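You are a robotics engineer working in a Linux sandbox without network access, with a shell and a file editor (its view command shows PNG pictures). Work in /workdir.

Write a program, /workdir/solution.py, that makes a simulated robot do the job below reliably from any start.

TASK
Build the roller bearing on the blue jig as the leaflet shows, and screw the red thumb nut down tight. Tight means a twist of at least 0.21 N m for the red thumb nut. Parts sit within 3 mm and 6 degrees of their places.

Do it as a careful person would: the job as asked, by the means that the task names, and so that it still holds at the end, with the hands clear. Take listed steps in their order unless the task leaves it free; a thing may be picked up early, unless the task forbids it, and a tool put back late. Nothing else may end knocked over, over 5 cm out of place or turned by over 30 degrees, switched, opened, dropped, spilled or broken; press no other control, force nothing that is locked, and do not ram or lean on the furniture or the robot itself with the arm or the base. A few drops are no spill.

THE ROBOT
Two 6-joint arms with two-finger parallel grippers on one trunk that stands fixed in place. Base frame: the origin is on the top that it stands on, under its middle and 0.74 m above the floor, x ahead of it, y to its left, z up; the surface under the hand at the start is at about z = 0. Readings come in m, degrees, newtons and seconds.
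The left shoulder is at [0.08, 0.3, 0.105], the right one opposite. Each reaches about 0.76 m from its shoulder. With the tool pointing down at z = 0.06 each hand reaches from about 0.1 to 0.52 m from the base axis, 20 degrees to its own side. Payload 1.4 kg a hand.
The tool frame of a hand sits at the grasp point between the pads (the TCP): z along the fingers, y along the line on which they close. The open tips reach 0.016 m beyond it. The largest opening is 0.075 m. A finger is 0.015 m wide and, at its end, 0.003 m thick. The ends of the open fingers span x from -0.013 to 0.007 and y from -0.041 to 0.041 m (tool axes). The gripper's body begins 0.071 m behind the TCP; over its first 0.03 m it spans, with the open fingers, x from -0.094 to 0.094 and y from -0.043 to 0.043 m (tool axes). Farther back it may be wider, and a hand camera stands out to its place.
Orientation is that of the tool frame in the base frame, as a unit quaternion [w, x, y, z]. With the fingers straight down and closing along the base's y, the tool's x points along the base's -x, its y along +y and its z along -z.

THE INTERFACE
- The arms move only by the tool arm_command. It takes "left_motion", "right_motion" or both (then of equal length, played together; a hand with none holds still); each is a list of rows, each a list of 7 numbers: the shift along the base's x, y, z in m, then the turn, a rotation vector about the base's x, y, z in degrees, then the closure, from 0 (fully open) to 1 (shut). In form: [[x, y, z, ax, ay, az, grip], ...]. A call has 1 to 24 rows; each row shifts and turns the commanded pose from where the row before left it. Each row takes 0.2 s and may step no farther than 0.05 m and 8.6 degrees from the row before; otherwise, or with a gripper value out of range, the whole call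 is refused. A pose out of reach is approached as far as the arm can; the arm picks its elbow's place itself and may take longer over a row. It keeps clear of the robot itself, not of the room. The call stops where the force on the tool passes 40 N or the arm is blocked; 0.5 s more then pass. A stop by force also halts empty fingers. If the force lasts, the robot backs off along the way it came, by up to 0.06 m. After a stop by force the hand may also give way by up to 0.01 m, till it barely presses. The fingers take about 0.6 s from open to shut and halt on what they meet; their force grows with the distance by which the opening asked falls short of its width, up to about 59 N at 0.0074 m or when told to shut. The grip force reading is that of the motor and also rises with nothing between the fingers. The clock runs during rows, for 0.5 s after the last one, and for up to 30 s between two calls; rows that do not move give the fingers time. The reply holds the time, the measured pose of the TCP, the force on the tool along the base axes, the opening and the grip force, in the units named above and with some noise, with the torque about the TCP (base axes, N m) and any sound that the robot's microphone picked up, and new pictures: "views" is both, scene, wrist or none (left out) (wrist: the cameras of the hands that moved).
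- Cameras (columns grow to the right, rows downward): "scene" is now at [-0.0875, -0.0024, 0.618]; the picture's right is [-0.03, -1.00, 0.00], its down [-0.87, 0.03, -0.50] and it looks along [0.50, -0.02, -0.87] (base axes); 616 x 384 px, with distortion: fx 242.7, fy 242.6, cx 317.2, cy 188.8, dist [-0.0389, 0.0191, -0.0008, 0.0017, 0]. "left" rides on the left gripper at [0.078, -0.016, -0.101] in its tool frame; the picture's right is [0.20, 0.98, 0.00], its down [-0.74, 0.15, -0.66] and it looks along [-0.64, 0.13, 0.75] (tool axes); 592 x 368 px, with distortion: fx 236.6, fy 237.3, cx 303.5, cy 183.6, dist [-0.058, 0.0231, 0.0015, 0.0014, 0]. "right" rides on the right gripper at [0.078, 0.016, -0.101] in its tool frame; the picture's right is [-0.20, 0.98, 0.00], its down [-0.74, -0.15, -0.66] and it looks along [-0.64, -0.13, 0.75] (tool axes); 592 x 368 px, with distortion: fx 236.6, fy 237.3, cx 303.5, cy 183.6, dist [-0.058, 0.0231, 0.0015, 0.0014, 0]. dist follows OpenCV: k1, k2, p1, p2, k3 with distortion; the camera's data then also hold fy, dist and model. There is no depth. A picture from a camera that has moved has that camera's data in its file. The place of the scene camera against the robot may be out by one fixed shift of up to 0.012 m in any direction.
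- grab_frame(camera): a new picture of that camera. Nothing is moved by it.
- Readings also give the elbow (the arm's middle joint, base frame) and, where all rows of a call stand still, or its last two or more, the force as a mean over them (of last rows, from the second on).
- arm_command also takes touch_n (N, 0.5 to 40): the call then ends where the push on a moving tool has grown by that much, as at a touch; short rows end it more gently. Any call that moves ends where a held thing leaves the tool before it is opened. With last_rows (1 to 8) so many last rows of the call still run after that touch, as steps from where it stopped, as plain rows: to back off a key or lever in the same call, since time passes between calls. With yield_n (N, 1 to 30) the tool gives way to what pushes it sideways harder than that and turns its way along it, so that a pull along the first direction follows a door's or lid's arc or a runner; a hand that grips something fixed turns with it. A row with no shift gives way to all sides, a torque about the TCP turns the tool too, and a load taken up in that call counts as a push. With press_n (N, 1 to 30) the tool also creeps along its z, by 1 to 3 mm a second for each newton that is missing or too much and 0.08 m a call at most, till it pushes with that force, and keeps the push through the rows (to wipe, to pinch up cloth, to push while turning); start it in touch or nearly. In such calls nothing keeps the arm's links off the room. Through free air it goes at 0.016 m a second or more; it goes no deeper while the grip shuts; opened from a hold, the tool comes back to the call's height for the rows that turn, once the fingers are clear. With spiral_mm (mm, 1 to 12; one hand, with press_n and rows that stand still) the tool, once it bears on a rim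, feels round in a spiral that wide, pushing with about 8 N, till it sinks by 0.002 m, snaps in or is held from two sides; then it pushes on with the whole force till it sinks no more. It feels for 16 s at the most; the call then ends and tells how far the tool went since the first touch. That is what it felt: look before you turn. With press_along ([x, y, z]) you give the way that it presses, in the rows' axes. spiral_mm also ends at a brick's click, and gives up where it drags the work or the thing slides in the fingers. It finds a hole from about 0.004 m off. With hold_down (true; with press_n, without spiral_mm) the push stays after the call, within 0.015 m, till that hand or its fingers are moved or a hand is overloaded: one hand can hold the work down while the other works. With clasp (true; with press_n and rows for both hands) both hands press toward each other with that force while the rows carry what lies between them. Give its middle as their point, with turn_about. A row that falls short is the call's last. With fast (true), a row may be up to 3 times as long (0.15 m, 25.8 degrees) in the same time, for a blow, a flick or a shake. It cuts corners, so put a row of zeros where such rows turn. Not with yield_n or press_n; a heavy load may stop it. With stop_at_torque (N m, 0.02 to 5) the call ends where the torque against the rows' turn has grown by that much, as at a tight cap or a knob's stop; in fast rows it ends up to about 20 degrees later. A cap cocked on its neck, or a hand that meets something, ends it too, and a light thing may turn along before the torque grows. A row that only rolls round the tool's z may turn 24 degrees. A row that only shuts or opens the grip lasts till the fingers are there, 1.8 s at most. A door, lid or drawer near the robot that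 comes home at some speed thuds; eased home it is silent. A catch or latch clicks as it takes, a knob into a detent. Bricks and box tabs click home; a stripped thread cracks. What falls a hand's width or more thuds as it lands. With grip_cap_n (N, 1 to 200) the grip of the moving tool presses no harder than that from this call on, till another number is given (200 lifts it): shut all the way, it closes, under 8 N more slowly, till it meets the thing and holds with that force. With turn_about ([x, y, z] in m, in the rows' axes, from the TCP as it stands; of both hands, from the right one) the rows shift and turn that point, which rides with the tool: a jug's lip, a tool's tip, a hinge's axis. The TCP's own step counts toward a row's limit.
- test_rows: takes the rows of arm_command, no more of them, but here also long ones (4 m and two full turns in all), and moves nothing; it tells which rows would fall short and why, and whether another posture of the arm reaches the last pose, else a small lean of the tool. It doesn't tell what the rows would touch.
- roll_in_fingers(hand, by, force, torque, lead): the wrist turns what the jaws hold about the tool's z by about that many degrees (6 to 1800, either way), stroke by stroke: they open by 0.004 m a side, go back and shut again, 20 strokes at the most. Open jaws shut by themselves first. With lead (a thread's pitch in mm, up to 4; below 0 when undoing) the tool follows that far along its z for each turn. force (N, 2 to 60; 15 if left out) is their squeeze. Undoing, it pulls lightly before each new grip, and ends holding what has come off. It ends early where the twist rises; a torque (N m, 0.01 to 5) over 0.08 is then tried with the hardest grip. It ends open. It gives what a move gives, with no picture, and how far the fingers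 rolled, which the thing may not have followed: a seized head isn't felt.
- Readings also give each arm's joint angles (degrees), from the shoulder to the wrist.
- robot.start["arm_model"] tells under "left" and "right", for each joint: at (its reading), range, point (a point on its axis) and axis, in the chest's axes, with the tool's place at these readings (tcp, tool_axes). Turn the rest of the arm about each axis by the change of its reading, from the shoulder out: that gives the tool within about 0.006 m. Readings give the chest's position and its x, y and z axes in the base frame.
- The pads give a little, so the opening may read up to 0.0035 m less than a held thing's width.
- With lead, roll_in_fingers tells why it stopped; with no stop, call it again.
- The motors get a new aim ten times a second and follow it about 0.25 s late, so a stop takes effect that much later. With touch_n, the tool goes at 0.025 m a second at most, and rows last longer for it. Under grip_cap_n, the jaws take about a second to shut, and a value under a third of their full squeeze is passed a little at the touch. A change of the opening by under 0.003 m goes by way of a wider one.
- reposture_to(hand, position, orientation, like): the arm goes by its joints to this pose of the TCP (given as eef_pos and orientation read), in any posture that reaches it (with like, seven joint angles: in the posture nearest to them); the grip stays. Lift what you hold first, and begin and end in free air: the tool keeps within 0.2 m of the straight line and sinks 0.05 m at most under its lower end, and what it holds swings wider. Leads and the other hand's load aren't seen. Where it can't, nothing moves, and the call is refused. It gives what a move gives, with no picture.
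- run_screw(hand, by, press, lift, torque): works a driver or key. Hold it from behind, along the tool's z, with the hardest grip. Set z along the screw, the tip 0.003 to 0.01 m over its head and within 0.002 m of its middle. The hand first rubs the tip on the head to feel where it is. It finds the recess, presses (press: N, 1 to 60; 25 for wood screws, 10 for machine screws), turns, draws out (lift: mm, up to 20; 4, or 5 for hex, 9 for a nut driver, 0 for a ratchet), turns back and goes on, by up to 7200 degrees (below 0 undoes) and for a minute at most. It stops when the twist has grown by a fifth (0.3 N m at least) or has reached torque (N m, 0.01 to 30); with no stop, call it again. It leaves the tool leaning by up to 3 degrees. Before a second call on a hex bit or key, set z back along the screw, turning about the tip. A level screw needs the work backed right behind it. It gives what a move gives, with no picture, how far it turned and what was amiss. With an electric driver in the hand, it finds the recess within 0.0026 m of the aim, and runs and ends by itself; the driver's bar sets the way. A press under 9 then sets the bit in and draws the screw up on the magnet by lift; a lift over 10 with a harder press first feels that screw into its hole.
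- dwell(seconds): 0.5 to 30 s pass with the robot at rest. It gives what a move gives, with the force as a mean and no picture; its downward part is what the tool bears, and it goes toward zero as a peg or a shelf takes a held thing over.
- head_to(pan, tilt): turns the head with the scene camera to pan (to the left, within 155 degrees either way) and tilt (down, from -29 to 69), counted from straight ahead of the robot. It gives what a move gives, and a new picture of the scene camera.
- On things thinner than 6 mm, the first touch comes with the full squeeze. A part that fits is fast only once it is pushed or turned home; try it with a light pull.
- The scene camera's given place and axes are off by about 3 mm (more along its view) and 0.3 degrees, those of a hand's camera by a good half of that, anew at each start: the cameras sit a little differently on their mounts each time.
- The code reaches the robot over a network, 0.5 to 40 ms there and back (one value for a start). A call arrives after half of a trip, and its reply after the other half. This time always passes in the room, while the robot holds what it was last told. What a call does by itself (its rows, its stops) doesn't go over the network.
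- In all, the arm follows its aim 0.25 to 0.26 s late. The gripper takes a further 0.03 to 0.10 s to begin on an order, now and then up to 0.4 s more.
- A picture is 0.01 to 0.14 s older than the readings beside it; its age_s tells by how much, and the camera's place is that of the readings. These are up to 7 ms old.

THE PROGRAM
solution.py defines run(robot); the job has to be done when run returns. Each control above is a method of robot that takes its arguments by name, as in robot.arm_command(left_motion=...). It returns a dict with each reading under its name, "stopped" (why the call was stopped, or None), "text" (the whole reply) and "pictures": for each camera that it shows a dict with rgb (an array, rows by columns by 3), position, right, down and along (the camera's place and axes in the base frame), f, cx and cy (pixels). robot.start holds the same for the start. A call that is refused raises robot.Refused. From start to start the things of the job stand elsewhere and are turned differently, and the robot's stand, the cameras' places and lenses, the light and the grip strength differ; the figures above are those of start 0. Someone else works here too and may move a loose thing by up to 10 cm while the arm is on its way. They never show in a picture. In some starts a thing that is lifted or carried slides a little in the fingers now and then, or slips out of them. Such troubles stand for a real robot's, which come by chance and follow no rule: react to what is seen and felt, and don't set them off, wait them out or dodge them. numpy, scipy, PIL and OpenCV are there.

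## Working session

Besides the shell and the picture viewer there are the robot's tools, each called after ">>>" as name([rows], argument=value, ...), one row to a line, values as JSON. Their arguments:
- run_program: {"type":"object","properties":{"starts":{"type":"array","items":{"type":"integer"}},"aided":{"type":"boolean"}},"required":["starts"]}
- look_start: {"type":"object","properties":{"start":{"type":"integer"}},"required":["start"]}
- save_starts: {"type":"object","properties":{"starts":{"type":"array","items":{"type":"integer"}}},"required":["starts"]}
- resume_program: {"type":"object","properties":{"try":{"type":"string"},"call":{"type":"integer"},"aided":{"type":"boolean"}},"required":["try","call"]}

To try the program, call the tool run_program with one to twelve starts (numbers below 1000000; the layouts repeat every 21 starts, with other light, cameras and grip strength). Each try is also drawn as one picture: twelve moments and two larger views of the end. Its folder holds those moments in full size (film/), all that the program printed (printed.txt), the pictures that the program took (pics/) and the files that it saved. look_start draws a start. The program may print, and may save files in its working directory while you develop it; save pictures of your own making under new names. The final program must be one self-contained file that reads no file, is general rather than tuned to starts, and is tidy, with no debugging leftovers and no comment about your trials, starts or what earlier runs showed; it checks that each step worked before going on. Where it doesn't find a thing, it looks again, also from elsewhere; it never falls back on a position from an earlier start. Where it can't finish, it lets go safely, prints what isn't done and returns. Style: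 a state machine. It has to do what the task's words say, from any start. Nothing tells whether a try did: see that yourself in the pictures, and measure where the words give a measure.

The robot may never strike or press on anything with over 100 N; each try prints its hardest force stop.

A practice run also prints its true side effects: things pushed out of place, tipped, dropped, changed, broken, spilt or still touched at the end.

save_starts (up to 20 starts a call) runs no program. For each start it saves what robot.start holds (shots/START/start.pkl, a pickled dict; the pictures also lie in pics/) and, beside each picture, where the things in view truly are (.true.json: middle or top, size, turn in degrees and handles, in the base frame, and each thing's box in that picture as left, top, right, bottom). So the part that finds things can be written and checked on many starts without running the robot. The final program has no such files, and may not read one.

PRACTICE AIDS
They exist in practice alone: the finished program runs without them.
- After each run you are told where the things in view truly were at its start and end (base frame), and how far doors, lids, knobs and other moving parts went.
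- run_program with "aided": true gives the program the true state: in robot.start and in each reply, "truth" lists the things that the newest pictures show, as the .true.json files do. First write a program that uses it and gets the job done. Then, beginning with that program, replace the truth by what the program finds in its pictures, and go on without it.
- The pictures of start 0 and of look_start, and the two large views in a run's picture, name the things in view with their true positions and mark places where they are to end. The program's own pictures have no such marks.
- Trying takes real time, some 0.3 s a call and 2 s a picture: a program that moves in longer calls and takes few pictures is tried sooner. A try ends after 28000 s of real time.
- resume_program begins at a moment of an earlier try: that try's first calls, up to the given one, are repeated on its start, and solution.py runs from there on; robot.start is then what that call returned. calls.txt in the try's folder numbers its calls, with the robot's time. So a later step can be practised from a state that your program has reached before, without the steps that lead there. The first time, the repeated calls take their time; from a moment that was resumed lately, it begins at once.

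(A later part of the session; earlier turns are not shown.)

```bash
cd /workdir && cat exp/t1.py exp/t2.py exp/t3.py exp/x_drop.py
```

```text
import sys,re; sys.path.insert(0,'/workdir')
from dev import *
NAME={'inner ring': 'ribbed inner ring', 'cage': 'brass cage', 'outer ring': 'wide outer ring', 'angle ring': 'thin angle ring', 'clamp disc': 'clamp disc', 'thumb nut': 'red thumb nut'}
def events(runs):
    for run in runs:
        L=open(f'/workdir/runs/{run}/trace.txt').read()
        for m in re.finditer(r'\[ *(\d+) +[\d.]+\] DROP (.*?) want',L):
            n,k=int(m[1]),m[2]; got=[]
            if k=='roller': continue
            for i in [i for i in views(run) if i>n][:8]:
                v=lview(run,i)
                if v.kind is not None: break
                T=v.truth['things'] if isinstance(v.truth,dict) else v.truth
                t=[t for t in T if t['name']==NAME[k]]
                got.append((v,t[0] if t else None))
            j=min((int(re.findall(r"job(\d+)",f)[0]) for f in glob.glob(f"/workdir/runs/{run}/job*.pkl")),key=lambda j:abs(j-n-1))
            job=load(f'/workdir/runs/{run}/job{j:03d}.pkl')[0]
            yield run,next(x for x in KINDS if x.name==k),job,got
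exec(open('/workdir/exp/t1.py').read())
def turned_shape(sizes, eye):
    """A turned part from any side; sizes are in mm: its bore, then the radius and the top of each step."""
    bore, *steps = np.array(sizes) * MM
    tubes = [(bore, radius, foot, top) for radius, foot, top in zip(steps[::2], [0.0] + steps[1::2], steps[1::2])]
    edges = [circle_edge(bore, z, ANY, int(bore / (0.7 * MM)), bore=True) for z in (0.0, steps[-1])]
    for _, radius, foot, top in tubes:
        edges += [circle_edge(radius, z, ANY, int(radius / (0.7 * MM))) for z in (foot, top)]
        edges.append(flanks(radius, foot, top, ANY, int((top - foot) / (4 * MM)), eye))
    return unhidden(joined(edges), eye, tubes)
def tumbled_cage_shape(eye):
    edges=cage_shape(eye)
    return edges[edges.points[:,2]>6*MM]+turned_shape((33.2,41.5,5),eye)
SH={INNER:partial(turned_shape,(22.6,32.3,5,28.8,31)),ANGLE:partial(turned_shape,(22.6,32.3,5,28,14)),OUTER:partial(turned_shape,(44.4,49.7,36)),DISC:partial(turned_shape,(4.6,26.8,10)),NUT:partial(turned_shape,(4.1,8,2.3,14.9,16)),CAGE:tumbled_cage_shape}
def half_sphere(count):
    k=np.arange(count); z=1-k/count; r=np.sqrt(1-z*z)
    return np.c_[r*np.cos(2.4*k),r*np.sin(2.4*k),z]
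def frame_on(axis): return rot_z(np.arctan2(axis[1],axis[0]))@rot_y(np.arccos(np.clip(axis[2],-1,1)))
def hunt(view,kind,middle,space,half=0.15,cell=3*MM,most=6):
    ways=half_sphere(40)
    pad=int(np.hypot(kind.radius,kind.height/2)/cell)+2; n=int(half/cell)
    t=np.arange(-n-pad,n+pad+1)*cell; zs=np.arange(0,0.045+2*pad*cell,cell)
    cells=np.stack(np.meshgrid(zs,middle[0]+t,middle[1]+t,indexing='ij'),-1)[...,[1,2,0]]
    pixels=view.project(cells).astype(np.float32); gap=space.gap(cells)
    shade=cv2.GaussianBlur(view.rgb@kind.cue.astype(np.float32),(0,0),0.7)
    gv,gu=np.gradient(shade); size=np.hypot(gu,gv)+1e-6
    strength=ramp(size,0.004,0.025)*(cv2.dilate(view.hidden,None)==0)
    v,u=np.mgrid[:view.height,:view.width]; x,y=((u-view.middle[0])/view.focal[0]).astype(np.float32),((v-view.middle[1])/view.focal[1]).astype(np.float32)
    vol=[]
    for a,b,c in (ways@view.pose.R).astype(np.float32):
        du,dv=a-c*x,b-c*y
        s=((du*gv-dv*gu)/size)**2/(du*du+dv*dv+1e-6)
        r=cv2.GaussianBlur(strength*(s**4-0.27),(0,0),0.8)
        vol.append(np.where(gap>-2.5*MM,cv2.remap(r,pixels.reshape(-1,len(t),2),None,cv2.INTER_LINEAR).reshape(gap.shape),np.float32(-1)))
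    bore=max(kind.face[0],4.5*MM)
    ring=joined([circle_edge(r,s*kind.height/2,ANY,int(8+r/(2.5*MM))) for r in (bore,kind.face[1]) for s in (1,-1)])
    out=[]
    for axis in half_sphere(150):
        R=frame_on(axis); e=ring.moved(Pose(R=R)); low=-e.points[:,2].min()
        off=np.round((e.points+UP*low)/cell).astype(int)+[pad,pad,0]; w=np.abs(e.along@ways.T).argmax(1)
        tot=np.zeros((16,2*n+1,2*n+1),np.float32)
        for (i,j,k),d in zip(off,w): tot+=vol[d][k:k+16,i:i+2*n+1,j:j+2*n+1]
        k,i,j=np.unravel_index(tot.argmax(),tot.shape)
        out.append((tot[k,i,j]/len(ring),Pose(cells[k,i+pad,j+pad]+UP*low,R)))
    out.sort(key=lambda o:-o[0])
    return out[:most]
def refine(view,kind,mid,covers):
    fits=[]
    for flip in (0,np.pi):
        poses=[mid@Pose(R=rot_x(flip)@rot_z(a))@Pose(-UP*kind.height/2) for a in np.arange(0,kind.turn+0.01,5*DEG)]
        for pose in poses:
            fits.append(fit_outline(view,SH[kind],pose,np.kron(np.eye(2),pose.R)*np.r_[[5*MM]*3,0.2,0.2,0.1 if kind.turn else 1e-4],pivot=mid.p,covers=covers,reaches=(4,3,2,2),slack=0.8*MM))
    return max(fits,key=lambda f:f.support*min(1,f.count/60))
if __name__=='__main__':
    ims=[]
    for run,kind,job,got in events(sys.argv[1:]):
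        b=job.bench
        for v,t in got[:5]:
            if t is None or not v.shows(v.project(np.array(t['centre'])[None]),30).all(): continue
            t0=time.time(); c=np.array(t['centre'])
            H=hunt(v,kind,(c+b.jig.p)/2,b.space(True,Part(kind,Pose()),-0.001)); t1=time.time()
            F=[refine(v,kind,h[1],b.covers()+[(b.jig,POST),(b.jig,STUD)]) for h in H]; f=max(F,key=lambda f:f.support*min(1,f.count/60))
            print(run,kind.name,v.n,'true tilt',t['tilt'],'| coarse',[(round(float(s),2),int(np.linalg.norm(p.p-c)*1e3)) for s,p in H[:3]],'| fit %.2f n%d err'%(f.support,f.count),((f.pose.to_world(UP*kind.height/2)-c)*1e3).round(),'tilt %.0f'%(f.pose.tilt/DEG),'%.1fs %.1fs'%(t1-t0,time.time()-t1))
            ims.append(draw(v,[f.edges],c,0.075,220,f'{run[9:]} {v.n} {f.support:.2f}'))
    mont(ims,'v/a.png',8)
exec(open('/workdir/exp/t2.py').read().split('def hunt')[0])
def edge_votes(view,cue,cells,ways):
    pixels=view.project(cells.reshape(-1,cells.shape[2],3)).astype(np.float32)
    gv,gu=np.gradient(cv2.GaussianBlur(view.rgb@cue.astype(np.float32),(0,0),0.7)); size=np.hypot(gu,gv)+1e-6
    strength=ramp(size,0.003,0.02)*(cv2.dilate(view.hidden,None)==0)
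    v,u=np.mgrid[:view.height,:view.width]; x,y=((u-view.middle[0])/view.focal[0]).astype(np.float32),((v-view.middle[1])/view.focal[1]).astype(np.float32)
    vol=[]
    for a,b,c in (ways@view.pose.R).astype(np.float32):
        du,dv=a-c*x,b-c*y
        s=((du*gv-dv*gu)/size)**2/(du*du+dv*dv+1e-6)
        vol.append(cv2.remap(cv2.GaussianBlur(strength*(s**4-0.27),(0,0),0.8),pixels,None,cv2.INTER_LINEAR))
    return np.reshape(vol,(-1,*cells.shape[:3]))
def hunt(views,kind,middle,things,half=0.15,cell=3*MM,most=8):
    ways=half_sphere(40)
    pad=int(np.hypot(kind.radius,kind.height/2)/cell)+2; n=int(half/cell)
    t=np.arange(-n-pad,n+pad+1)*cell; zs=np.arange(16+2*pad)*cell
    cells=np.stack(np.meshgrid(zs,middle[0]+t,middle[1]+t,indexing='ij'),-1)[...,[1,2,0]]
    gap=least_gap(things,cells)
    vol=sum(edge_votes(v,kind.cue,cells,ways) for v in views)/len(views)
    vol[:,gap<1.5*MM]=0; vol[:,gap<-3*MM]=-0.5
    out=[]
    for axis in half_sphere(150):
      for flip in (0,np.pi) if kind not in (OUTER,DISC) else (0,):
        P=Pose(R=frame_on(axis)@rot_x(flip))@Pose(-UP*kind.height/2)
        sh=SH[kind] if kind is not CAGE else partial(turned_shape,(33.2,41.5,5))
        e=joined([sh(P.to_local(v.pose.p-middle)) for v in views]).moved(P)
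        if kind is CAGE: e=e+circle_edge(41*MM,26*MM,ANY,60).moved(P)+joined([line_edge(heading(a)*38*MM+UP*8*MM,heading(a)*38*MM+UP*26*MM,UP,ANY,4) for a in np.arange(0,6.28,0.11)]).moved(P)
        e=e[np.linspace(0,len(e)-1,90).astype(int)]
        low=kind.radius*np.hypot(*axis[:2])+kind.height/2*axis[2]
        off=np.round((e.points+UP*low)/cell).astype(int)+[pad,pad,0]; w=np.abs(e.along@ways.T).argmax(1)
        tot=np.zeros((16,2*n+1,2*n+1),np.float32)
        for (i,j,k),d in zip(off,w): tot+=vol[d,k:k+16,i:i+2*n+1,j:j+2*n+1]
        k,i,j=np.unravel_index(tot.argmax(),tot.shape)
        out.append((tot[k,i,j]/len(e),P.shifted(cells[k,i+pad,j+pad]+UP*low)))
    out.sort(key=lambda o:-o[0])
    return out[:most]
def refine(views,kind,P,covers):
    poses=[P@Pose(R=rot_z(a)) for a in np.arange(0,kind.turn+0.01,10.1*DEG)]
    fits=[fit_outline(views[0],SH[kind],pose,np.kron(np.eye(2),pose.R)*np.r_[[5*MM]*3,0.2,0.2,0.1 if kind.turn else 1e-4],pivot=P.to_world(UP*kind.height/2),covers=covers,reaches=(4,3,2,2),slack=0.8*MM,others=views[1:]) for pose in poses]
    return max(fits,key=lambda f:f.support*min(1,f.count/150))
if __name__=='__main__':
    ims=[]
    for run,kind,job,got in events(sys.argv[1:]):
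        b=job.bench
        got=[(v,t) for v,t in got if t is not None and v.shows(v.project(np.array(t['centre'])[None]),10).all()]
        for k in range(0,len(got)-2,2):
            V=[g[0] for g in got[k:k+3]]; t=got[k+2][1]
            t0=time.time(); c=np.array(t['centre']); jig=b.jig.p
            things=[leaflet_wedge(b.leaflet,0)]+[slab(m.pose,h,PLATE_TOP) for m,h in zip(b.marks,(PLATE_HALF,TRAY_HALF))]+[column(jig,u[1],u[3]) for u in (POST,STUD)]+[Part(p.kind,q).obstacle() for p,q in b.standing() if p.kind is not kind and not (p in b.built and p.kind is ROLLER)]
            H=hunt(V,kind,(c+jig)/2*[1,1,0],things); t1=time.time()
            cov=[(q,p.kind.tube) for p,q in b.standing() if p.kind is not kind and p.kind is not ROLLER]+[(b.jig,POST),(b.jig,STUD)]
            F=[refine(V,kind,h[1],cov) for h in H]; f=max(F,key=lambda f:f.support*min(1,f.count/150))
            mid=lambda p:p.to_world(UP*kind.height/2)
            print(run,kind.name,V[0].n,'true tilt',t['tilt'],'| coarse',[(round(float(s),2),int(np.linalg.norm(mid(p)-c)*1e3)) for s,p in H[:3]],'| fit %.2f n%d err'%(f.support,f.count),((mid(f.pose)-c)*1e3).round(),'tilt %.0f'%(f.pose.tilt/DEG),'%.1fs %.1fs'%(t1-t0,time.time()-t1),flush=True)
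            ims+=[draw(v,[outline_in(v,SH[kind],f.pose,cov)],c,0.075,200,f'{run[9:]} {v.n} {f.support:.2f}') for v in V[1:]]
    mont(ims,'v/a.png',8)

# ---- practice only: drop parts near the jig ----
_X = {'done': set(), 'rng': None, 'searches': 0}
FAKE_ROLLERS = True
_carry0, _built0, _search0, _recover0 = Job.carry, Job.built_in, Job.search, Job.recover
def _carry(self):
    hand, kind = self.hand, self.hand.part.kind
    if _X['rng'] is None:
        _X['rng'] = np.random.default_rng(int(abs(sum(self.robot.start['left_eef_pos']) + 7 * sum(self.robot.start['right_eef_pos'])) * 1e4))
        order = [INNER, CAGE, OUTER, ANGLE, DISC, NUT]
        _X['done'] = {k.name for k in order[:_X['rng'].integers(0, 4)]} | {'roller'}
    rng = _X['rng']
    if kind.name in _X['done']: return _carry0(self)
    _X['done'].add(kind.name)
    self.stand = self.planner.entering(hand, kind, hand.held.inv()) or self.planner.entering(hand, kind, self.move.grip)
    arm = hand.arm; aims, passed, way = arm.course(self.lift_to(self.stand), 2)
    d = [flat_distance((hand.eye.tool(q, 0, arm.load) @ hand.held).p, self.bench.jig.p) for q in aims]
    want = 0 if rng.random() < 0.35 else rng.uniform(0.0, 0.07)
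    k = len(aims) - 1 if want == 0 else next((i for i, x in enumerate(d) if x < want), len(aims) - 3)
    op = max(0.0, 1 - (arm.opening + 0.014) / FULL_OPENING)
    grips = [1.0] * k + [op] * (len(aims) - k)
    log('DROP', kind.name, 'want %.0f' % (want * 1e3), 'row', k, 'of', len(aims), np.round(np.array(d[max(0, k - 2):k + 2]) * 1e3))
    arm.send(aims[:k + 3] + [aims[:k + 3][-1]] * 2, grips[:k + 3] + [op] * 2)
    arm.set_opening(0.0); _X['dropped'] = kind
    raise Setback('slipped out (practice)')
def _recover(self):
    kind = _X.pop('dropped', None)
    nxt = _recover0(self)
    if kind:
        name = {'inner ring': 'ribbed inner ring', 'cage': 'brass cage', 'outer ring': 'wide outer ring', 'angle ring': 'thin angle ring', 'clamp disc': 'clamp disc', 'thumb nut': 'red thumb nut'}[kind.name]
        hand, q0, op = self.hand, self.hand.arm.links, self.hand.arm.opening; _S['state'] = 'dropview'; T = []
        for yaw in (-80, 0, 80):
            q = viewing_posture(hand, self.bench.jig.p, yaw, 0, 0, 0.24)
            if q is not None and self.planner.space(hand).room(hand.eye, [q], hand_points(hand.name, FULL_OPENING)) > 0.025:
                self.travel(hand, q, FULL_OPENING, margin=0.02); self.look()
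                t = _S['reply']['truth']; T += [x for x in (t['things'] if isinstance(t, dict) else t) if x['name'] == name]
        log('LANDED', kind.name, *([(np.array(T[0]['centre']) - self.bench.jig.p) * 1e3, 'tilt', T[0]['tilt'], 'yaw', T[0]['yaw'], T[0]['foot_top_z']] if T else ['unseen']))
        try: hand.arm.follow(self.way(hand, hand.arm.links, q0, op), op, 2, look=True)
        except Setback: hand.arm.follow([(q0, BRISK)], op, 2, look=True)
    return nxt
def _built(self, pose):
    r = _built0(self, pose); _X['searches'] = 0
    if FAKE_ROLLERS and len(self.bench.built) == 2:
        for k in range(12): self.bench.built.append(Part(ROLLER, Pose(self.bench.seat(ROLLER))))
    return r
def _search(self):
    _X['searches'] += 1
    return _search0(self) if _X['searches'] < 9 else log('GAVE UP SEARCH')
_carry.__name__, _recover.__name__, _search.__name__ = 'carry', 'recover', 'search'
Job.carry, Job.built_in, Job.search, Job.recover = _carry, _built, _search, _recover
```

```bash
cd /workdir && cat src/a_kin.py src/b_view.py src/h_arm.py | head -470
```

```text
"""Build the roller bearing on the blue jig and screw the red thumb nut tight.

The head camera finds the parts; the hand cameras measure each of them, the
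part in the fingers and the jig from close by.  The job is a state machine
(class Job).  Lengths are in m and angles in radians unless a name says else.
"""
from dataclasses import dataclass
from functools import partial
from itertools import islice, product

import cv2
import numpy as np
from scipy import ndimage
from scipy.spatial import ConvexHull
from scipy.spatial.transform import Rotation

MM = 1e-3
DEG = np.pi / 180
UP = np.array([0.0, 0.0, 1.0])

# --------------------------------------------------------------------------
# Poses and kinematics
# --------------------------------------------------------------------------


def rot_x(a):
    c, s = np.cos(a), np.sin(a)
    return np.array([[1, 0, 0], [0, c, -s], [0, s, c]])


def rot_y(a):
    c, s = np.cos(a), np.sin(a)
    return np.array([[c, 0, s], [0, 1, 0], [-s, 0, c]])


def rot_z(a):
    c, s = np.cos(a), np.sin(a)
    return np.array([[c, -s, 0], [s, c, 0], [0, 0, 1]])


def rot_vec(v):
    return cv2.Rodrigues(np.asarray(v, float))[0]


def vec_of(rot):
    return Rotation.from_matrix(rot).as_rotvec()


def wrap(a, period=2 * np.pi):
    return (a + period / 2) % period - period / 2


def unit(v):
    return v / (np.linalg.norm(v, axis=-1, keepdims=True) + 1e-12)


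def heading(a):
    return np.array([np.cos(a), np.sin(a), 0.0])


def flat_distance(a, b):
    return float(np.hypot(a[0] - b[0], a[1] - b[1]))


class Pose:
    """A frame: its origin p and its axes, the columns of R."""

    def __init__(self, p=(0, 0, 0), R=None):
        self.p = np.array(p, float)
        self.R = np.eye(3) if R is None else R

    def __matmul__(self, other):
        return Pose(self.p + self.R @ other.p, self.R @ other.R)

    def inv(self):
        return Pose(-self.R.T @ self.p, self.R.T)

    def to_world(self, points):
        return points @ self.R.T + self.p

    def to_local(self, points):
        return (points - self.p) @ self.R

    def shifted(self, step):
        return Pose(self.p + step, self.R)

    def nudged(self, twist):
        """Shifted by twist[:3] and turned about its origin by twist[3:]."""
        return Pose(self.p + twist[:3], rot_vec(twist[3:]) @ self.R)

    def twist_to(self, other):
        return np.r_[other.p - self.p, vec_of(other.R @ self.R.T)]

    @property
    def yaw(self):
        return float(np.arctan2(self.R[1, 0], self.R[0, 0]))

    @property
    def tilt(self):
        return float(np.arccos(np.clip(self.R[2, 2], -1, 1)))


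FINGERS_DOWN = np.diag([-1.0, 1.0, -1.0])
FLANGE_TO_TOOL = np.array([[0, 0, 1.0], [0, 1, 0], [-1, 0, 0]])
WRIST_TO_TCP = np.array([0.044, 0.0, 0.1663])
SIDE = {"left": 1, "right": -1}
UPPER_ARM, FOREARM, WRIST_LINK = 0.264, np.array([0.245, 0.0, 0.06]), 0.074


def tool_axes(yaw, pitch=0.0, roll=0.0):
    """Fingers down, the camera looking along yaw; pitch tips them that way."""
    return rot_z(yaw) @ rot_y(-pitch) @ rot_x(roll) @ FINGERS_DOWN


def arm_base(hand):
    return np.array([0.06, 0.3 * SIDE[hand], 0.105])


def arm_chain(hand, q):
    """The tool's pose and the places of shoulder, elbow and both wrist joints."""
    R = rot_z(q[0])
    shoulder = arm_base(hand) + R[:, 0] * 0.02
    R = R @ rot_y(q[1])
    elbow = shoulder + R[:, 2] * UPPER_ARM
    R = R @ rot_y(q[2])
    wrist = elbow + R @ FOREARM
    R = R @ rot_y(q[3])
    swivel = wrist + R[:, 0] * WRIST_LINK
    R = R @ rot_z(q[4]) @ rot_x(q[5]) @ FLANGE_TO_TOOL
    return Pose(swivel + R @ WRIST_TO_TCP, R), (shoulder, elbow, wrist, swivel)


def forward(hand, q):
    return arm_chain(hand, q)[0]


def inverse(hand, tool):
    """The elbow-up joint angles for a pose of the tool; None if it is too far."""
    w = tool.p - tool.R @ WRIST_TO_TCP - arm_base(hand)
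    swing = np.arctan2(w[1], w[0])
    m = rot_z(-swing) @ tool.R @ FLANGE_TO_TOOL.T
    dip = np.arctan2(-m[2, 0], m[0, 0])
    r = np.hypot(w[0], w[1]) - 0.02 - WRIST_LINK * np.cos(dip)
    z = w[2] + WRIST_LINK * np.sin(dip)
    d = np.hypot(r, z)
    c = (UPPER_ARM ** 2 + d * d - FOREARM @ FOREARM) / (2 * UPPER_ARM * d)
    if abs(c) > 1:
        return None
    lean = np.arctan2(r, z) - np.arccos(c)
    rise = np.arctan2(z - UPPER_ARM * np.cos(lean), r - UPPER_ARM * np.sin(lean))
    bend = np.arctan2(FOREARM[2], FOREARM[0]) - rise - lean
    return np.array([swing, lean, bend, dip - lean - bend,
                     np.arcsin(np.clip(m[1, 0], -1, 1)), np.arctan2(-m[1, 2], m[1, 1])])


def joint_twists(hand, q, point):
    """How each joint (a column) shifts a point that rides on the tool, and turns the tool."""
    tool, (shoulder, elbow, wrist, swivel) = arm_chain(hand, q)
    across = heading(q[0] + np.pi / 2)
    axes = np.array([UP, across, across, across, np.cross(unit(swivel - wrist), across), tool.R[:, 2]])
    places = np.array([arm_base(hand), shoulder, elbow, wrist, swivel, swivel])
    return np.vstack([np.cross(axes, point - places).T, axes.T])


NO_LOAD = (0.0, np.zeros(3))


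def weight_torques(hand, q, load=NO_LOAD):
    """Roughly what the links and a load (mass, place in the hand) put on each joint, in N m."""
    tool, (shoulder, elbow, wrist, swivel) = arm_chain(hand, q)
    lumps = np.array([(shoulder + elbow) / 2, (elbow + wrist) / 2, (wrist + swivel) / 2,
                      swivel + tool.R @ [0.01, 0, 0.06], tool.to_world(load[1])])
    carried = np.triu(np.ones((6, 5)), -1)
    carried[5, 3] = 1
    weights = carried * [1.4, 1.0, 0.45, 1.2, load[0]] * 9.81
    twists = joint_twists(hand, q, np.zeros(3))
    return -(weights * (twists[2][:, None] + np.cross(twists[3:].T[:, None], lumps)[..., 2])).sum(1)


def joints_of_reply(hand, reply):
    """The joint angles that agree best with all of an arm's rounded readings."""
    a, s, turn = reply[hand + "_joint angles"], SIDE[hand], reply[hand + "_orientation"]
    q = np.array([-s * a[0], a[1], a[3] - 90, a[4], s * (a[5] - 90), -s * a[6]]) * DEG
    told = Pose(reply[hand + "_eef_pos"], Rotation.from_quat([*turn[1:], turn[0]]).as_matrix())
    tool = forward(hand, q)
    slope = np.vstack([joint_twists(hand, q, tool.p), np.eye(6)])
    miss = np.r_[tool.twist_to(told), np.zeros(6)]
    weight = 1 / np.repeat([0.1 * MM, 0.05 * DEG, 0.035 * DEG, 0.035 * DEG], 3)
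    return q + np.linalg.lstsq(slope * weight[:, None], miss * weight, rcond=None)[0]


def reading_of_joints(hand, q):
    s, d = SIDE[hand], q / DEG
    return [float(v) for v in (-s * d[0], d[1], 0, d[2] + 90, d[3], 90 + s * d[4], -s * d[5])]


JOINT_LOW = np.array([-140, -60, -70, -88, -88, -118]) * DEG
JOINT_HIGH = np.array([140, 110, 85, 88, 88, 118]) * DEG


def joint_room(q):
    """How far the nearest joint is from its end; below zero past it."""
    return -1.0 if q is None else float(np.minimum(q - JOINT_LOW, JOINT_HIGH - q).min())


# --------------------------------------------------------------------------
# Pictures
# --------------------------------------------------------------------------

BENCH_GREEN = np.array([0.50, 0.66, 0.555])


class View:
    """A picture with its camera; colours are balanced on the green bench."""

    def __init__(self, picture, pose=None):
        self.focal = np.array([picture["f"], picture.get("fy", picture["f"])])
        self.middle = np.array([picture["cx"], picture["cy"]])
        self.dist = np.array(picture.get("dist", np.zeros(5)), float)
        axes = np.array([picture["right"], picture["down"], picture["along"]]).T
        self.told = Pose(picture["position"], Rotation.from_matrix(axes).as_matrix())
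        self.pose = pose or self.told
        self.raw = np.asarray(picture["rgb"], np.float32) / 255
        self.height, self.width = self.raw.shape[:2]
        self.hidden = np.zeros((self.height, self.width), np.uint8)
        self.rgb = self.raw

    def bench_colour(self):
        """The commonest greenish colour where the picture shows the bench's plane."""
        v, u = np.mgrid[2:self.height:4, 2:self.width:4].reshape(2, -1)
        rays = self.rays(np.c_[u, v])
        colours = self.raw[v, u][(rays[:, 2] < -0.5 * np.linalg.norm(rays, axis=1))] + 0.01
        ratio = np.log(colours[:, 1:2] / colours[:, ::2])
        green = (ratio.sum(1) > 0.2) & (ratio.min(1) > -0.02) & (ratio.max(1) < 0.7)
        green &= (colours[:, 1] > 0.2) & (colours[:, 1] < 0.97)
        return np.median(colours[green], axis=0) if green.sum() > 200 else None

    def balance(self, bench):
        self.rgb = self.raw * (BENCH_GREEN / bench).astype(np.float32)
        return self

    def project(self, points, pose=None):
        c = (pose or self.pose).to_local(points)
        depth = np.maximum(c[..., 2], 1e-3)
        x, y = c[..., 0] / depth, c[..., 1] / depth
        k1, k2, p1, p2, k3 = self.dist
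        r = np.minimum(x * x + y * y, 4.0)
        g = 1 + r * (k1 + r * (k2 + r * k3))
        return np.stack([x * g + 2 * p1 * x * y + p2 * (r + 2 * x * x),
                         y * g + 2 * p2 * x * y + p1 * (r + 2 * y * y)], -1) * self.focal + self.middle

    def rays(self, pixels):
        seen = (np.asarray(pixels, float) - self.middle) / self.focal
        true = cv2.undistortPoints(seen.reshape(-1, 1, 2), np.eye(3), self.dist).reshape(-1, 2)
        return np.c_[true, np.ones(len(true))] @ self.pose.R.T

    def on_plane(self, pixels, z):
        rays = self.rays(pixels)
        return self.pose.p + rays * ((z - self.pose.p[2]) / np.minimum(rays[:, 2], -1e-6))[:, None]

    def shows(self, pixels, margin=2):
        """Which pixels lie in the picture and are not covered by the robot."""
        u, v = pixels[..., 0], pixels[..., 1]
        inside = (u >= margin) & (u < self.width - 1 - margin) & (v >= margin) & (v < self.height - 1 - margin)
        u, v = np.where(inside, u + 0.5, 0).astype(int), np.where(inside, v + 0.5, 0).astype(int)
        return inside & (self.hidden[v, u] == 0)

    def sample(self, pixels, smooth=False):
        """The colours at pixels, an array of rows by columns by 2."""
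        return cv2.remap(self.rgb, pixels.astype(np.float32), None,
                         cv2.INTER_CUBIC if smooth else cv2.INTER_LINEAR, borderMode=cv2.BORDER_REPLICATE)

    def hide(self, corners, margin=2):
        """Mark the convex body with these corners as covering the picture."""
        corners = corners[self.pose.to_local(corners)[:, 2] > 0.01]
        if len(corners) >= 3:
            hull = cv2.convexHull(np.clip(self.project(corners), -3000, 3000).round().astype(np.int32))
            cv2.fillConvexPoly(self.hidden, hull, 1)
            cv2.polylines(self.hidden, [hull], True, 1, 2 * margin + 1)


# --------------------------------------------------------------------------
# Moving an arm
# --------------------------------------------------------------------------

FULL_OPENING = 0.075
PLAY = np.array([0.17, 0.05, 0.05, 0.06, 0.12, 0.18]) * DEG
DRAG = np.array([0.33, 0.1, 0.85, 0.75, 0.75, 0.65]) * DEG
DRAG_PER_TORQUE = np.array([0, 0.12, 0, 0, 0, 0]) * DEG
STIFFNESS = np.array([80, 80, 80, 10, 10, 10])
BRISK, GENTLE, SLOW = 0.045, 0.021, 0.005
BACK_OFF = np.repeat([0.025, 15 * DEG], 3)


class Setback(Exception):
    """Something did not go as planned; the job takes stock and goes on."""


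class Arm:
    """One arm in terms of its motors' angles.

    Friction holds each joint short of its aim, so the aim is set ahead by a
    lead that is learnt on the way.  side tells on which side of its play each
    joint rests; goals are postures of the links, which lag by that play.
    """

    def __init__(self, robot, name):
        self.robot, self.name = robot, name
        self.reply = robot.start
        self.q = joints_of_reply(name, self.reply)
        self.aim, self.trail, self.cornered = None, [], False
        self.side, self.load, self.grip = np.zeros(6), NO_LOAD, 0.0
        self.learnt = np.zeros((2, 6))

    @property
    def opening(self):
        return self.reply[self.name + "_gripper_width"]

    @property
    def links(self):
        return self.q - PLAY * self.side

    @property
    def state(self):
        return self.q, self.side, self.load

    def note(self, reply, passed=()):
        """Take in a reply, after a move through the postures passed."""
        self.reply = reply
        for q in list(passed) + [joints_of_reply(self.name, reply)]:
            self.side = np.clip(self.side + (q - self.q) / PLAY, -1, 1)
            self.q = q

    def lead(self, q, way):
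        """How far the aim lies ahead of q for joints that go that way (1 or -1; 0 to rest)."""
        own = weight_torques(self.name, q)
        drag = DRAG + DRAG_PER_TORQUE * np.abs(own) + (self.learnt[0] - self.learnt[1]) / 2
        return way * drag + self.learnt.mean(0) - (weight_torques(self.name, q, self.load) - own) / STIFFNESS

    def learn(self, goal, way):
        miss = np.clip(goal - self.q, -0.8 * DEG, 0.8 * DEG)
        self.learnt = np.clip(self.learnt + 0.3 * miss * np.array([way > 0, way < 0]), -1.2 * DEG, 1.2 * DEG)

    def forget_aim(self):
        """Have the aim set anew before the next move; a stop of either arm may change it."""
        self.aim = None

    def fix_aim(self):
        """Make the aim known; where the arm ran out of reach, go back along the trail."""
        self.aim = self.q + self.lead(self.q, 0)
        here = tool = forward(self.name, self.aim)
        while self.cornered and self.trail and (np.abs(here.twist_to(tool)) < BACK_OFF).all():
            self.aim = self.trail.pop()
            tool = forward(self.name, self.aim)
        self.cornered = False
        x, y, z, w = Rotation.from_matrix(tool.R).as_quat()
        self.note(self.robot.reposture_to(hand=self.name, position=tool.p.tolist(), orientation=[w, x, y, z],
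                                          like=reading_of_joints(self.name, self.aim)))

    def rows(self, aims, grips=None):
        poses = [forward(self.name, q) for q in [self.aim] + aims]
        return [[*(a.twist_to(b) / np.repeat([1, DEG], 3)).tolist(), float(grip)]
                for a, b, grip in zip(poses, poses[1:], grips or [self.grip] * len(aims))]

    def reaches(self, aims):
        """Whether the robot would go through these aims; it is asked only near its own body or a joint's end."""
        points = hand_points(self.name, self.opening)
        if arm_gap(STAND, self.name, Pose(), aims, points, slice(None)) > 0.025 and min(map(joint_room, aims)) > 0:
            return True
        return "fall short" not in self.robot.test_rows(**{self.name + "_motion": self.rows(aims[:24])})["text"]

    def send(self, aims, grips=None, passed=(), look=False, **options):
        """Play a row for each aim; raises Setback if the call ends early."""
        path, rows = [self.aim] + aims, self.rows(aims, grips)
        self.aim, self.grip = aims[-1], rows[-1][6]
        for first in range(0, len(rows), 24):
            if look and first + 24 >= len(rows):
                options["views"] = "wrist"
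            reply = self.robot.arm_command(**{self.name + "_motion": rows[first:first + 24]}, **options)
            stop = reply["stopped"] or next((key for key in reply if "out of reach" in key), None)
            if stop:
                self.note(reply)
                self.trail += aims[:np.argmin(np.abs(np.array(path) - self.q).max(1))]
                self.aim, self.cornered = None, "out of reach" in stop
                raise Setback(f"the {self.name} arm stopped: {stop}")
        self.trail = self.trail[-100:] + aims
        self.note(reply, passed)

    def rows_to(self, a, b, pace=BRISK):
        """Aims from a (left out) to b, each within the limits of a row."""
        count = 1
        while True:
            aims = [a + (b - a) * k / count for k in range(count + 1)]
            poses = [forward(self.name, q) for q in aims]
            steps = np.linalg.norm(np.reshape([p.twist_to(n) for p, n in zip(poses, poses[1:])], (-1, 2, 3)), axis=2)
            excess = (steps / [pace, 8.4 * DEG]).max()
            if excess <= 1:
                return aims[1:]
            count = max(count + 1, int(count * excess))

    def course(self, legs, settle=1, wait=False):
        """The aims for straight joint moves through legs, a list of (posture, pace); the postures passed; the joints' last way.

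        After settle rows of rest the aim is drawn back, which stops all creep.
        """
        if self.aim is None:
            self.fix_aim()
        aims, passed, way, run = [self.aim] * (1 + wait), [self.q], np.zeros(6), np.zeros(6)
        for links, pace in legs:
            q = passed[-1]
            step = links - q + PLAY * np.where(way, way, self.side)
            way = np.where(np.abs(step) > 0.1 * DEG, np.sign(step), way)
            goal = np.where(np.abs(step) > 0.1 * DEG, links + PLAY * way, q)
            run = np.where(run * (goal - q) > 0, run, 0) + goal - q
            start = q + self.lead(q, way)
            if pace < BRISK and np.abs(start - aims[-1]).max() > 1 * DEG:
                aims += self.rows_to(aims[-1], start)
            aims += self.rows_to(aims[-1], goal + self.lead(goal, way), pace)
            passed.append(goal)
        if settle:
            aims += aims[-1:] * settle + [goal + self.lead(goal, 0.2 * way)]
        return aims[1:], passed[1:], way * (np.abs(run) > 0.7 * DEG)

    def follow(self, legs, opening=None, settle=1, look=False, open_first=False):
        aims, passed, way = self.course(legs, settle, open_first)
        self.send(aims, None if opening is None else [1 - opening / FULL_OPENING] * len(aims), passed[:-1], look)
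        return passed[-1], way

    def trim(self, links, tolerance):
        """Inch the joints toward links till each is within its tolerance; they move in jerks."""
        push, last, rest = np.zeros(6), np.zeros(6), self.q
        for _ in range(8):
            way = np.sign(links - self.links) * (np.abs(links - self.links) > tolerance)
            if not way.any():
                break
            push = np.where(way == last, push + 0.1 * DEG, -0.05 * DEG)
            goal, last = np.where(way, links + PLAY * way, np.where(np.isinf(tolerance), rest, self.q)), way
            aim = goal + self.lead(goal, way) + way * push
            if not self.reaches([aim]):
                break
            self.send([aim, aim, goal + self.lead(goal, 0)])

    def set_opening(self, opening, look=False):
        self.send([self.aim], [1 - opening / FULL_OPENING], look=look)
```

```bash
cd /workdir && cat build.py exp/hook.py dev.py ed.py sum.py; cat exp/q20.py
```

```text
"""python3 build.py [final] [resume=runs/x/jobN.pkl] [state=name] [stop=expr] [extra=file]"""
import sys,glob,re
o=dict(a.split('=',1) if '=' in a else (a,1) for a in sys.argv[1:])
s=''.join(open(f).read() for f in sorted(glob.glob('/workdir/src/*.py')))
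if 'final' not in o:
    job=s[s.index("# ---- states"):]; states=[n for n in re.findall(r"    def (\w+)\(self\):",job) if re.search(r"self\.%s\b(?![(.])"%n,s[s.index("class Job"):]) or n=="begin"]; states=[n for n in states if n not in ('entry',)]
    if 'extra' in o: s+=open(o['extra']).read()
    s+=f"\nSTATES={states!r}\nSAVE=('choose','carry','line_up','insert','screw','recover','grasp','set_down','release')\nRESUME={('/workdir/'+o['resume']) if 'resume' in o else None!r}\nRESUME_STATE={o.get('state')!r}\nSTOP={'lambda job,name: '+o['stop'] if 'stop' in o else None}\n"+open('/workdir/exp/hook.py').read()
    print(states)
compile(s,'solution.py','exec'); open('/workdir/solution.py','w').write(s); print(len(s.splitlines()),'lines')


# ======================= development hook (not part of the final program) =======================
import io, os, pickle, sys, time, traceback
np.set_printoptions(precision=2, suppress=True, linewidth=200)
_G = globals()
_LOG = open('trace.txt', 'w')
_S = {'calls': 0, 'robot': None, 'job': None, 'views': 0, 'reply': None, 'fits': [], 'state': ''}
def log(*a):
    r = _S['reply']; print(f"[{_S['calls']:3d} {r['time_s'] if r else 0:6.1f}]", *a, file=_LOG, flush=True)
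class _Pk(pickle.Pickler):
    def persistent_id(self, o):
        if o is _S['robot']: return 'robot'
        if isinstance(o, (type, type(log), Kind)):
            for k, v in _G.items():
                if v is o and getattr(o, '__module__', __name__) == __name__: return k
        if isinstance(o, dict) and 'pictures' in o and o is not _S['reply']: return ('small', {k: v for k, v in o.items() if k not in ('pictures', 'truth', 'text')})
class _Up(pickle.Unpickler):
    def persistent_load(self, k): return _S['robot'] if k == 'robot' else k[1] if isinstance(k, tuple) else _G[k]
class _Robot:
    def __init__(self, r): self._r = r; self.start = r.start; self.Refused = r.Refused
    def __getattr__(self, name):
        f = getattr(self._r, name)
        def call(*a, **k):
            t = time.time(); r = f(*a, **k); _S['calls'] += 1
            if 'time_s' in r: _S['reply'] = r
            h = k.get('hand') or ('left' if 'left_motion' in k else 'right' if 'right_motion' in k else None)
            if h and h + '_eef_pos' in r:
                log('   ', name, h, len(k.get(h + '_motion', [])), 'p', np.array(r[h + '_eef_pos']) * 1e3, 'w %.1f' % (r[h + '_gripper_width'] * 1e3), 'F', r[h + '_ft_force'], 'T', r[h + '_ft_torque'][2],
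                    *(['STOP', r['stopped']] if r.get('stopped') else []), *[(x, r[x]) for x in r if 'sound' in x or 'heard' in x], '%.1fs' % (time.time() - t))
            else: log('   ', name, k)
            return r
        return call
def _wrap(cls, name, after=None, before=None):
    f = getattr(cls, name) if cls else _G[name]
    def g(*a, **k):
        b = before(*a, **k) if before else None
        r = f(*a, **k)
        if after: after(r, b, *a, **k)
        return r
    g.__name__ = name
    setattr(cls, name, g) if cls else _G.__setitem__(name, g)
def _fit(r, b, view, shape, pose, *a, **k):
    who = sys._getframe(2).f_code.co_name
    if who == 'check_mount' and _S['calls']: return
    if who in ('fit_part', 'find_slab', 'find_leaflet') and not (who == 'fit_part' and sys._getframe(3).f_code.co_name == 'refresh' and _S['job'].move and flat_distance(pose.p, _S['job'].move.part.pose.p) < 0.005): return
    d = pose.twist_to(r.pose); nm = getattr(shape, '__name__', 'filled_cage')
    if r.count or who != 'sight': log('      fit', who, nm, 'sup %.2f n %d' % (r.support, r.count), 'd', d[:3] * 1e3, d[3:] / DEG)
    view.__dict__.setdefault('fits', []).append((who, nm, pose, r.pose, view.pose, r.support))
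def _flush():
    for n, view, extra in _S['fits']:
        with open(f'view{n:03d}.pkl', 'wb') as f:
            d = {k: v for k, v in view.__dict__.items() if k not in ('raw', 'rgb', 'hidden')}
            d['raw8'] = cv2.imencode('.png', (view.raw * 255).round().astype(np.uint8))[1]; d['hid8'] = cv2.imencode('.png', view.hidden)[1]
            d['gain'] = view.rgb.sum((0, 1)) / view.raw.sum((0, 1)); d.update(extra); _Pk(f).dump(d)
    _S['fits'] = []
def _look(view, b, job, *a, **k):
    h = job.hand; n = _S['calls']; _flush()
    _S['fits'].append((n, view, dict(hand=h.name, state=h.arm.state, tool=h.tool, held=h.held, kind=h.part and h.part.kind, jig=job.bench.jig, opening=h.arm.opening, phase=_S['state'],
                                     built=[(p.kind, p.pose) for p in job.bench.built], truth=_S['reply'].get('truth'))))
    m = h.eye.tool(*h.arm.state).twist_to(h.tool); log('      look bias', m[:3] * 1e3, m[3:] / DEG)
def _swung(r, b, hand, point, goal):
    log('      swung', r[[1, 3, 4]] / DEG, 'part-goal', (point - goal) * 1e3, *(['tilt', hand.part_pose.R[:2, 2] / DEG] if hand.part else []), 'q', hand.arm.q / DEG)
def _follow(r, b, arm, legs, *a, **k):
    with open('follow.pkl', 'ab') as f: pickle.dump((_S['state'], arm.name, r, arm.q, arm.load, arm.learnt, k.get('settle', a[1] if len(a) > 1 else 1), legs[-1][1], arm.lead(*r)), f)
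    log('      miss', (arm.links - legs[-1][0]) / DEG, 'mm', (forward(arm.name, arm.links).p - forward(arm.name, legs[-1][0]).p) * 1e3)
def _trim(r, b, arm, links, tol): log('      trim miss', ((arm.links - links) / DEG)[[1, 3, 4]])
def _move(m, b, *a):
    log('   move', m and (m.hand.name, m.part.kind.name, m.part.pose.p * 1e3, 'pitch %.0f' % (np.arcsin(m.grip.R[0, 2]) / DEG), 'cost %.2f' % m.cost, 'q', m.pick.above / DEG, 'direct', m.direct), 'cpu %.1f' % (time.process_time() - b))
def _hold(r, b, hand, view, standing=False):
    held = hand.held; log('      held', r, held.p * 1e3, held.R[:, 2] / DEG, 'vs plan', (held @ _S['job'].move.grip).p * 1e3)
_wrap(None, 'fit_outline', _fit); _wrap(Job, 'look', _look); _wrap(Hand, 'swung', _swung); _wrap(Arm, 'follow', _follow); _wrap(Arm, 'trim', _trim)
_wrap(Planner, 'next_move', _move, lambda *a: time.process_time()); _wrap(Hand, 'measure_held', _hold)
def _state(name):
    f = getattr(Job, name)
    def g(self):
        _flush(); _S['state'] = name; b = self.bench
        log('==', name, len(b.built) if b else '', *([[(p.kind.name[:3], *(p.pose.p[:2] * 1e3).round().astype(int).tolist()) for p in b.loose]] if b and _S.get('last') == 'survey' else []))
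        if name == 'choose' and b.built: log('   built', [(p.kind.name[:3], p.pose.p[:2] * 1e3, round(p.pose.yaw / DEG, 1)) for p in b.built[:2]], 'jig', b.jig.p * 1e3, round(b.jig.yaw / DEG, 1))
        _S['last'] = name
        if name in SAVE:
            with open(f"job{_S['calls']:03d}.pkl", 'wb') as fh: _Pk(fh).dump((self, name, _S['calls']))
        if STOP and STOP(self, name) or not RESUME and _S['reply']['time_s'] > 2100: log('hook stop'); return None
        return f(self)
    g.__name__ = name; setattr(Job, name, g)
_src = open(__file__).read() if '__file__' in _G else ''
for _n in STATES: _state(_n)
_print = print
def print(*a, **k):
    if 'file' not in k: log('PRINT', *a)
    _print(*a, **k)
def run(robot):
    _S['robot'] = robot = _Robot(robot); _S['reply'] = robot.start
    try:
        if RESUME:
            job, name, _S['calls'] = _Up(open(RESUME, 'rb')).load()
            if 'PATCH' in _G: PATCH(job)
            name = RESUME_STATE or name
        else: job, name = Job(robot), 'begin'
        _S['job'] = job; job.run(getattr(job, name))
    except Exception:
        log(traceback.format_exc()); _print(traceback.format_exc()[-900:])
    _flush(); log('end'); _print('calls', _S['calls'], 'built', len(_S['job'].bench.built))
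from scipy.optimize import least_squares
import glob,pickle,json,sys,time
exec(''.join(open(f).read() for f in sorted(glob.glob('/workdir/src/*.py'))))
np.set_printoptions(precision=4,suppress=True,linewidth=200)
from mont import mont
def start(i): return pickle.load(open(f'/workdir/shots/{i}/start.pkl','rb'))
def truth(i,cams=('scene','left','right')):
    out={}
    for c in cams:
        for t in json.load(open(f'/workdir/shots/{i}/pics/000_{c}.true.json'))['things']: out[(t['name'],tuple(t['centre']))]=t
    return list(out.values())
def bgr(v): return np.clip(v.rgb[...,::-1]*255,0,255).astype(np.uint8)
def tool_read(r,h):
    q=r[h+'_orientation']; return Pose(r[h+'_eef_pos'],Rotation.from_quat([*q[1:],q[0]]).as_matrix())
def draw(v,edges,centre,half,out=450,label='',flip=True,gain=1.0):
    uv=v.project(np.array(centre)[None])[0]; s=out/(2*half*v.focal[0]/v.pose.to_local(np.array(centre))[2]); f=-s if flip else s
    M=np.array([[f,0,out/2-f*uv[0]],[0,f,out/2-f*uv[1]]]); b=np.clip(bgr(v)*gain,0,255).astype(np.uint8); im=cv2.warpAffine(b,M,(out,out),flags=cv2.INTER_CUBIC)
    cols=[(0,0,255),(255,0,255),(0,255,255),(255,128,0)]
    for k,e in enumerate(edges):
        if e is None: continue
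        pts=e.points if hasattr(e,'points') else e
        if len(pts)==0: continue
        for p in v.project(pts)@M[:,:2].T+M[:,2]: cv2.circle(im,tuple(int(t) for t in (p*8).round()),8,cols[k%4],-1,cv2.LINE_AA,3)
    cv2.putText(im,label,(4,16),0,0.5,(0,255,255),1); return im
class _Up(pickle.Unpickler):
    def persistent_load(self,k): return None if k=='robot' else k[1] if isinstance(k,tuple) else globals()[k]
def load(f): return _Up(open(f,'rb')).load()
def lview(run,n):
    d=load(f'/workdir/runs/{run}/view{n:03d}.pkl'); v=View.__new__(View); v.__dict__.update(d)
    v.raw=cv2.imdecode(d['raw8'],1).astype(np.float32)/255; v.hidden=cv2.imdecode(d['hid8'],0); v.rgb=v.raw*d['gain'].astype(np.float32); v.n=n; v.run=run; v.__dict__.setdefault('fits',[]); return v
def views(run): return sorted(int(f[-7:-4]) for f in glob.glob(f'/workdir/runs/{run}/view*.pkl'))
def overlay(v,scale=1.0,label=''):
    im=cv2.resize(bgr(v),None,fx=scale,fy=scale,interpolation=cv2.INTER_CUBIC)
    for who,nm,p0,p1,cam,sup in v.fits:
        if nm not in globals(): continue
        e=globals()[nm](p1.to_local(cam.p)).moved(p1)
        for p in (v.project(e.points,cam)+0.5)*scale-0.5:
            if abs(p).max()<1e4: cv2.circle(im,tuple(int(t) for t in (p*8).round()),7,(0,0,255) if sup>0.7 else (255,0,255),-1,cv2.LINE_AA,3)
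    im=im[::-1,::-1].copy(); cv2.putText(im,f'{v.n} {v.phase} {label}',(4,16),0,0.5,(0,255,255),1); return im
def plot(series,w=600,h=260,label='',lim=None):
    im=np.full((h,w,3),255,np.uint8); X=np.concatenate([s[0] for s in series]); Y=np.concatenate([s[1] for s in series])
    x0,x1,y0,y1=X.min(),X.max(),*(lim or (Y.min(),Y.max()))
    for k,(x,y) in enumerate(series):
        p=np.c_[10+(np.array(x)-x0)/(x1-x0+1e-9)*(w-20),h-10-(np.array(y)-y0)/(y1-y0+1e-9)*(h-30)].astype(np.int32); c=[(0,0,255),(255,0,0),(0,150,0),(0,150,200),(150,0,150)][k%5]
        cv2.polylines(im,[p],False,c,1,cv2.LINE_AA)
        for t in p: cv2.circle(im,tuple(int(u) for u in t),2,c,-1)
    cv2.putText(im,f'{label} x {x0:.2f}..{x1:.2f} y {y0:.2f}..{y1:.2f}',(4,14),0,0.45,(0,0,0),1); cv2.rectangle(im,(0,0),(w-1,h-1),(0,0,0)); return im
def close(v,half=0.035,out=400,edges=True,centre=None,label=''):
    P=v.tool@v.held if v.held else None; E=[]
    if edges:
        for who,nm,p0,p1,cam,sup in v.fits:
            if nm in globals() and who!='sight': E.append(globals()[nm](p1.to_local(cam.p)).moved(p1))
    c=centre if centre is not None else (P.to_world(UP*v.kind.height/2) if P else v.tool.to_world(np.array([0,0,0.025])))
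    return draw(v,E,c,half,out,f'{v.n} {v.phase} {label}')
def follows(run):
    f=open(f'/workdir/runs/{run}/follow.pkl','rb'); out=[]
    while True:
        try: out.append(pickle.load(f))
        except EOFError: return out
def sub(f,a,b,n=1):
    f='/workdir/'+(f if '.' in f else 'src/'+f+'.py'); s=open(f).read(); assert a in s,(f,a); open(f,'w').write(s.replace(a,b) if n==0 else s.replace(a,b,n))
def block(f,a,b,new):
    """replace from the start of a up to (not including) the next b; b=None: to the end"""
    f='/workdir/'+(f if '.' in f else 'src/'+f+'.py'); s=open(f).read(); i=s.index(a); j=len(s) if b is None else s.index(b,i+len(a)); open(f,'w').write(s[:i]+new+s[j:])
"""python3 sum.py RUN... : one line per built part"""
import re,sys
for run in sys.argv[1:]:
    out=[];last=None
    for l in open(f'/workdir/runs/{run}/trace.txt'):
        m=re.match(r'\[\s*(\d+)\s+([\d.]+)\] (.*)',l)
        if not m: continue
        n,t,s=m.groups(); w=s.split()
        if w[0]=='==':
            k=w[2] if len(w)>2 else ''
            if k!=last: out.append(f'\n{k:>2} [{n} {float(t):.0f}s]'); last=k
            c={'choose':'','approach':'a','grasp':'g','carry':'c','line_up':'','insert':'i','release':'r','inspect':'','screw':'s','regrip':''}.get(w[1],f' {w[1]}@{n} ')
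            out.append(c)
        elif w[0]=='move' and w[1]!='None': out.append(' '+w[1][2].upper()+('f' if 'fallen' in s else '')+':')
        elif w[0]=='PRINT': out.append(f' !{s[6:].replace("Setback: the ","")[:45]}@{n} ')
        elif w[:2]==['fit','seated']: out.append('('+w[4]+')')
    print(run,''.join(out))
import sys,re,glob
names=['inner','cage']+['roller']*12+['outer','angle','disc','nut','-']
tot={}
for run in sys.argv[1:]:
    L=open(f'/workdir/runs/{run}/trace.txt').read().split('\n'); nb=0; st=''
    for i,l in enumerate(L):
        m=re.search(r'== (\w+) (\d+)',l)
        if m:
            st,nb=m[1],int(m[2])
            if st in('carry','set_down'): tot[names[nb]]=tot.get(names[nb],0)+1
        if 'PRINT Setback' in l and ('left the tool' in l or 'slipped out' in l):
            j=i
            while 'arm_command' not in L[j]: j-=1
            p=re.search(r'p \[(.*?)\]',L[j])[1]
            jig=[x for x in L[:i] if ' jig [' in x]; jig=re.search(r'jig \[(.*?)\]',jig[-1])[1] if jig else ''
            d=((float(p.split()[0])-float(jig.split()[0]))**2+(float(p.split()[1])-float(jig.split()[1]))**2)**.5 if jig else -1
            nxt=[re.search(r'== (\w+)',x)[1][:4] for x in L[i:] if '==' in x][:9]
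            print(run,names[nb],st,l[:12],'from jig %.0f z %s'%(d,p.split()[2]),' '.join(nxt))
print(tot)
```

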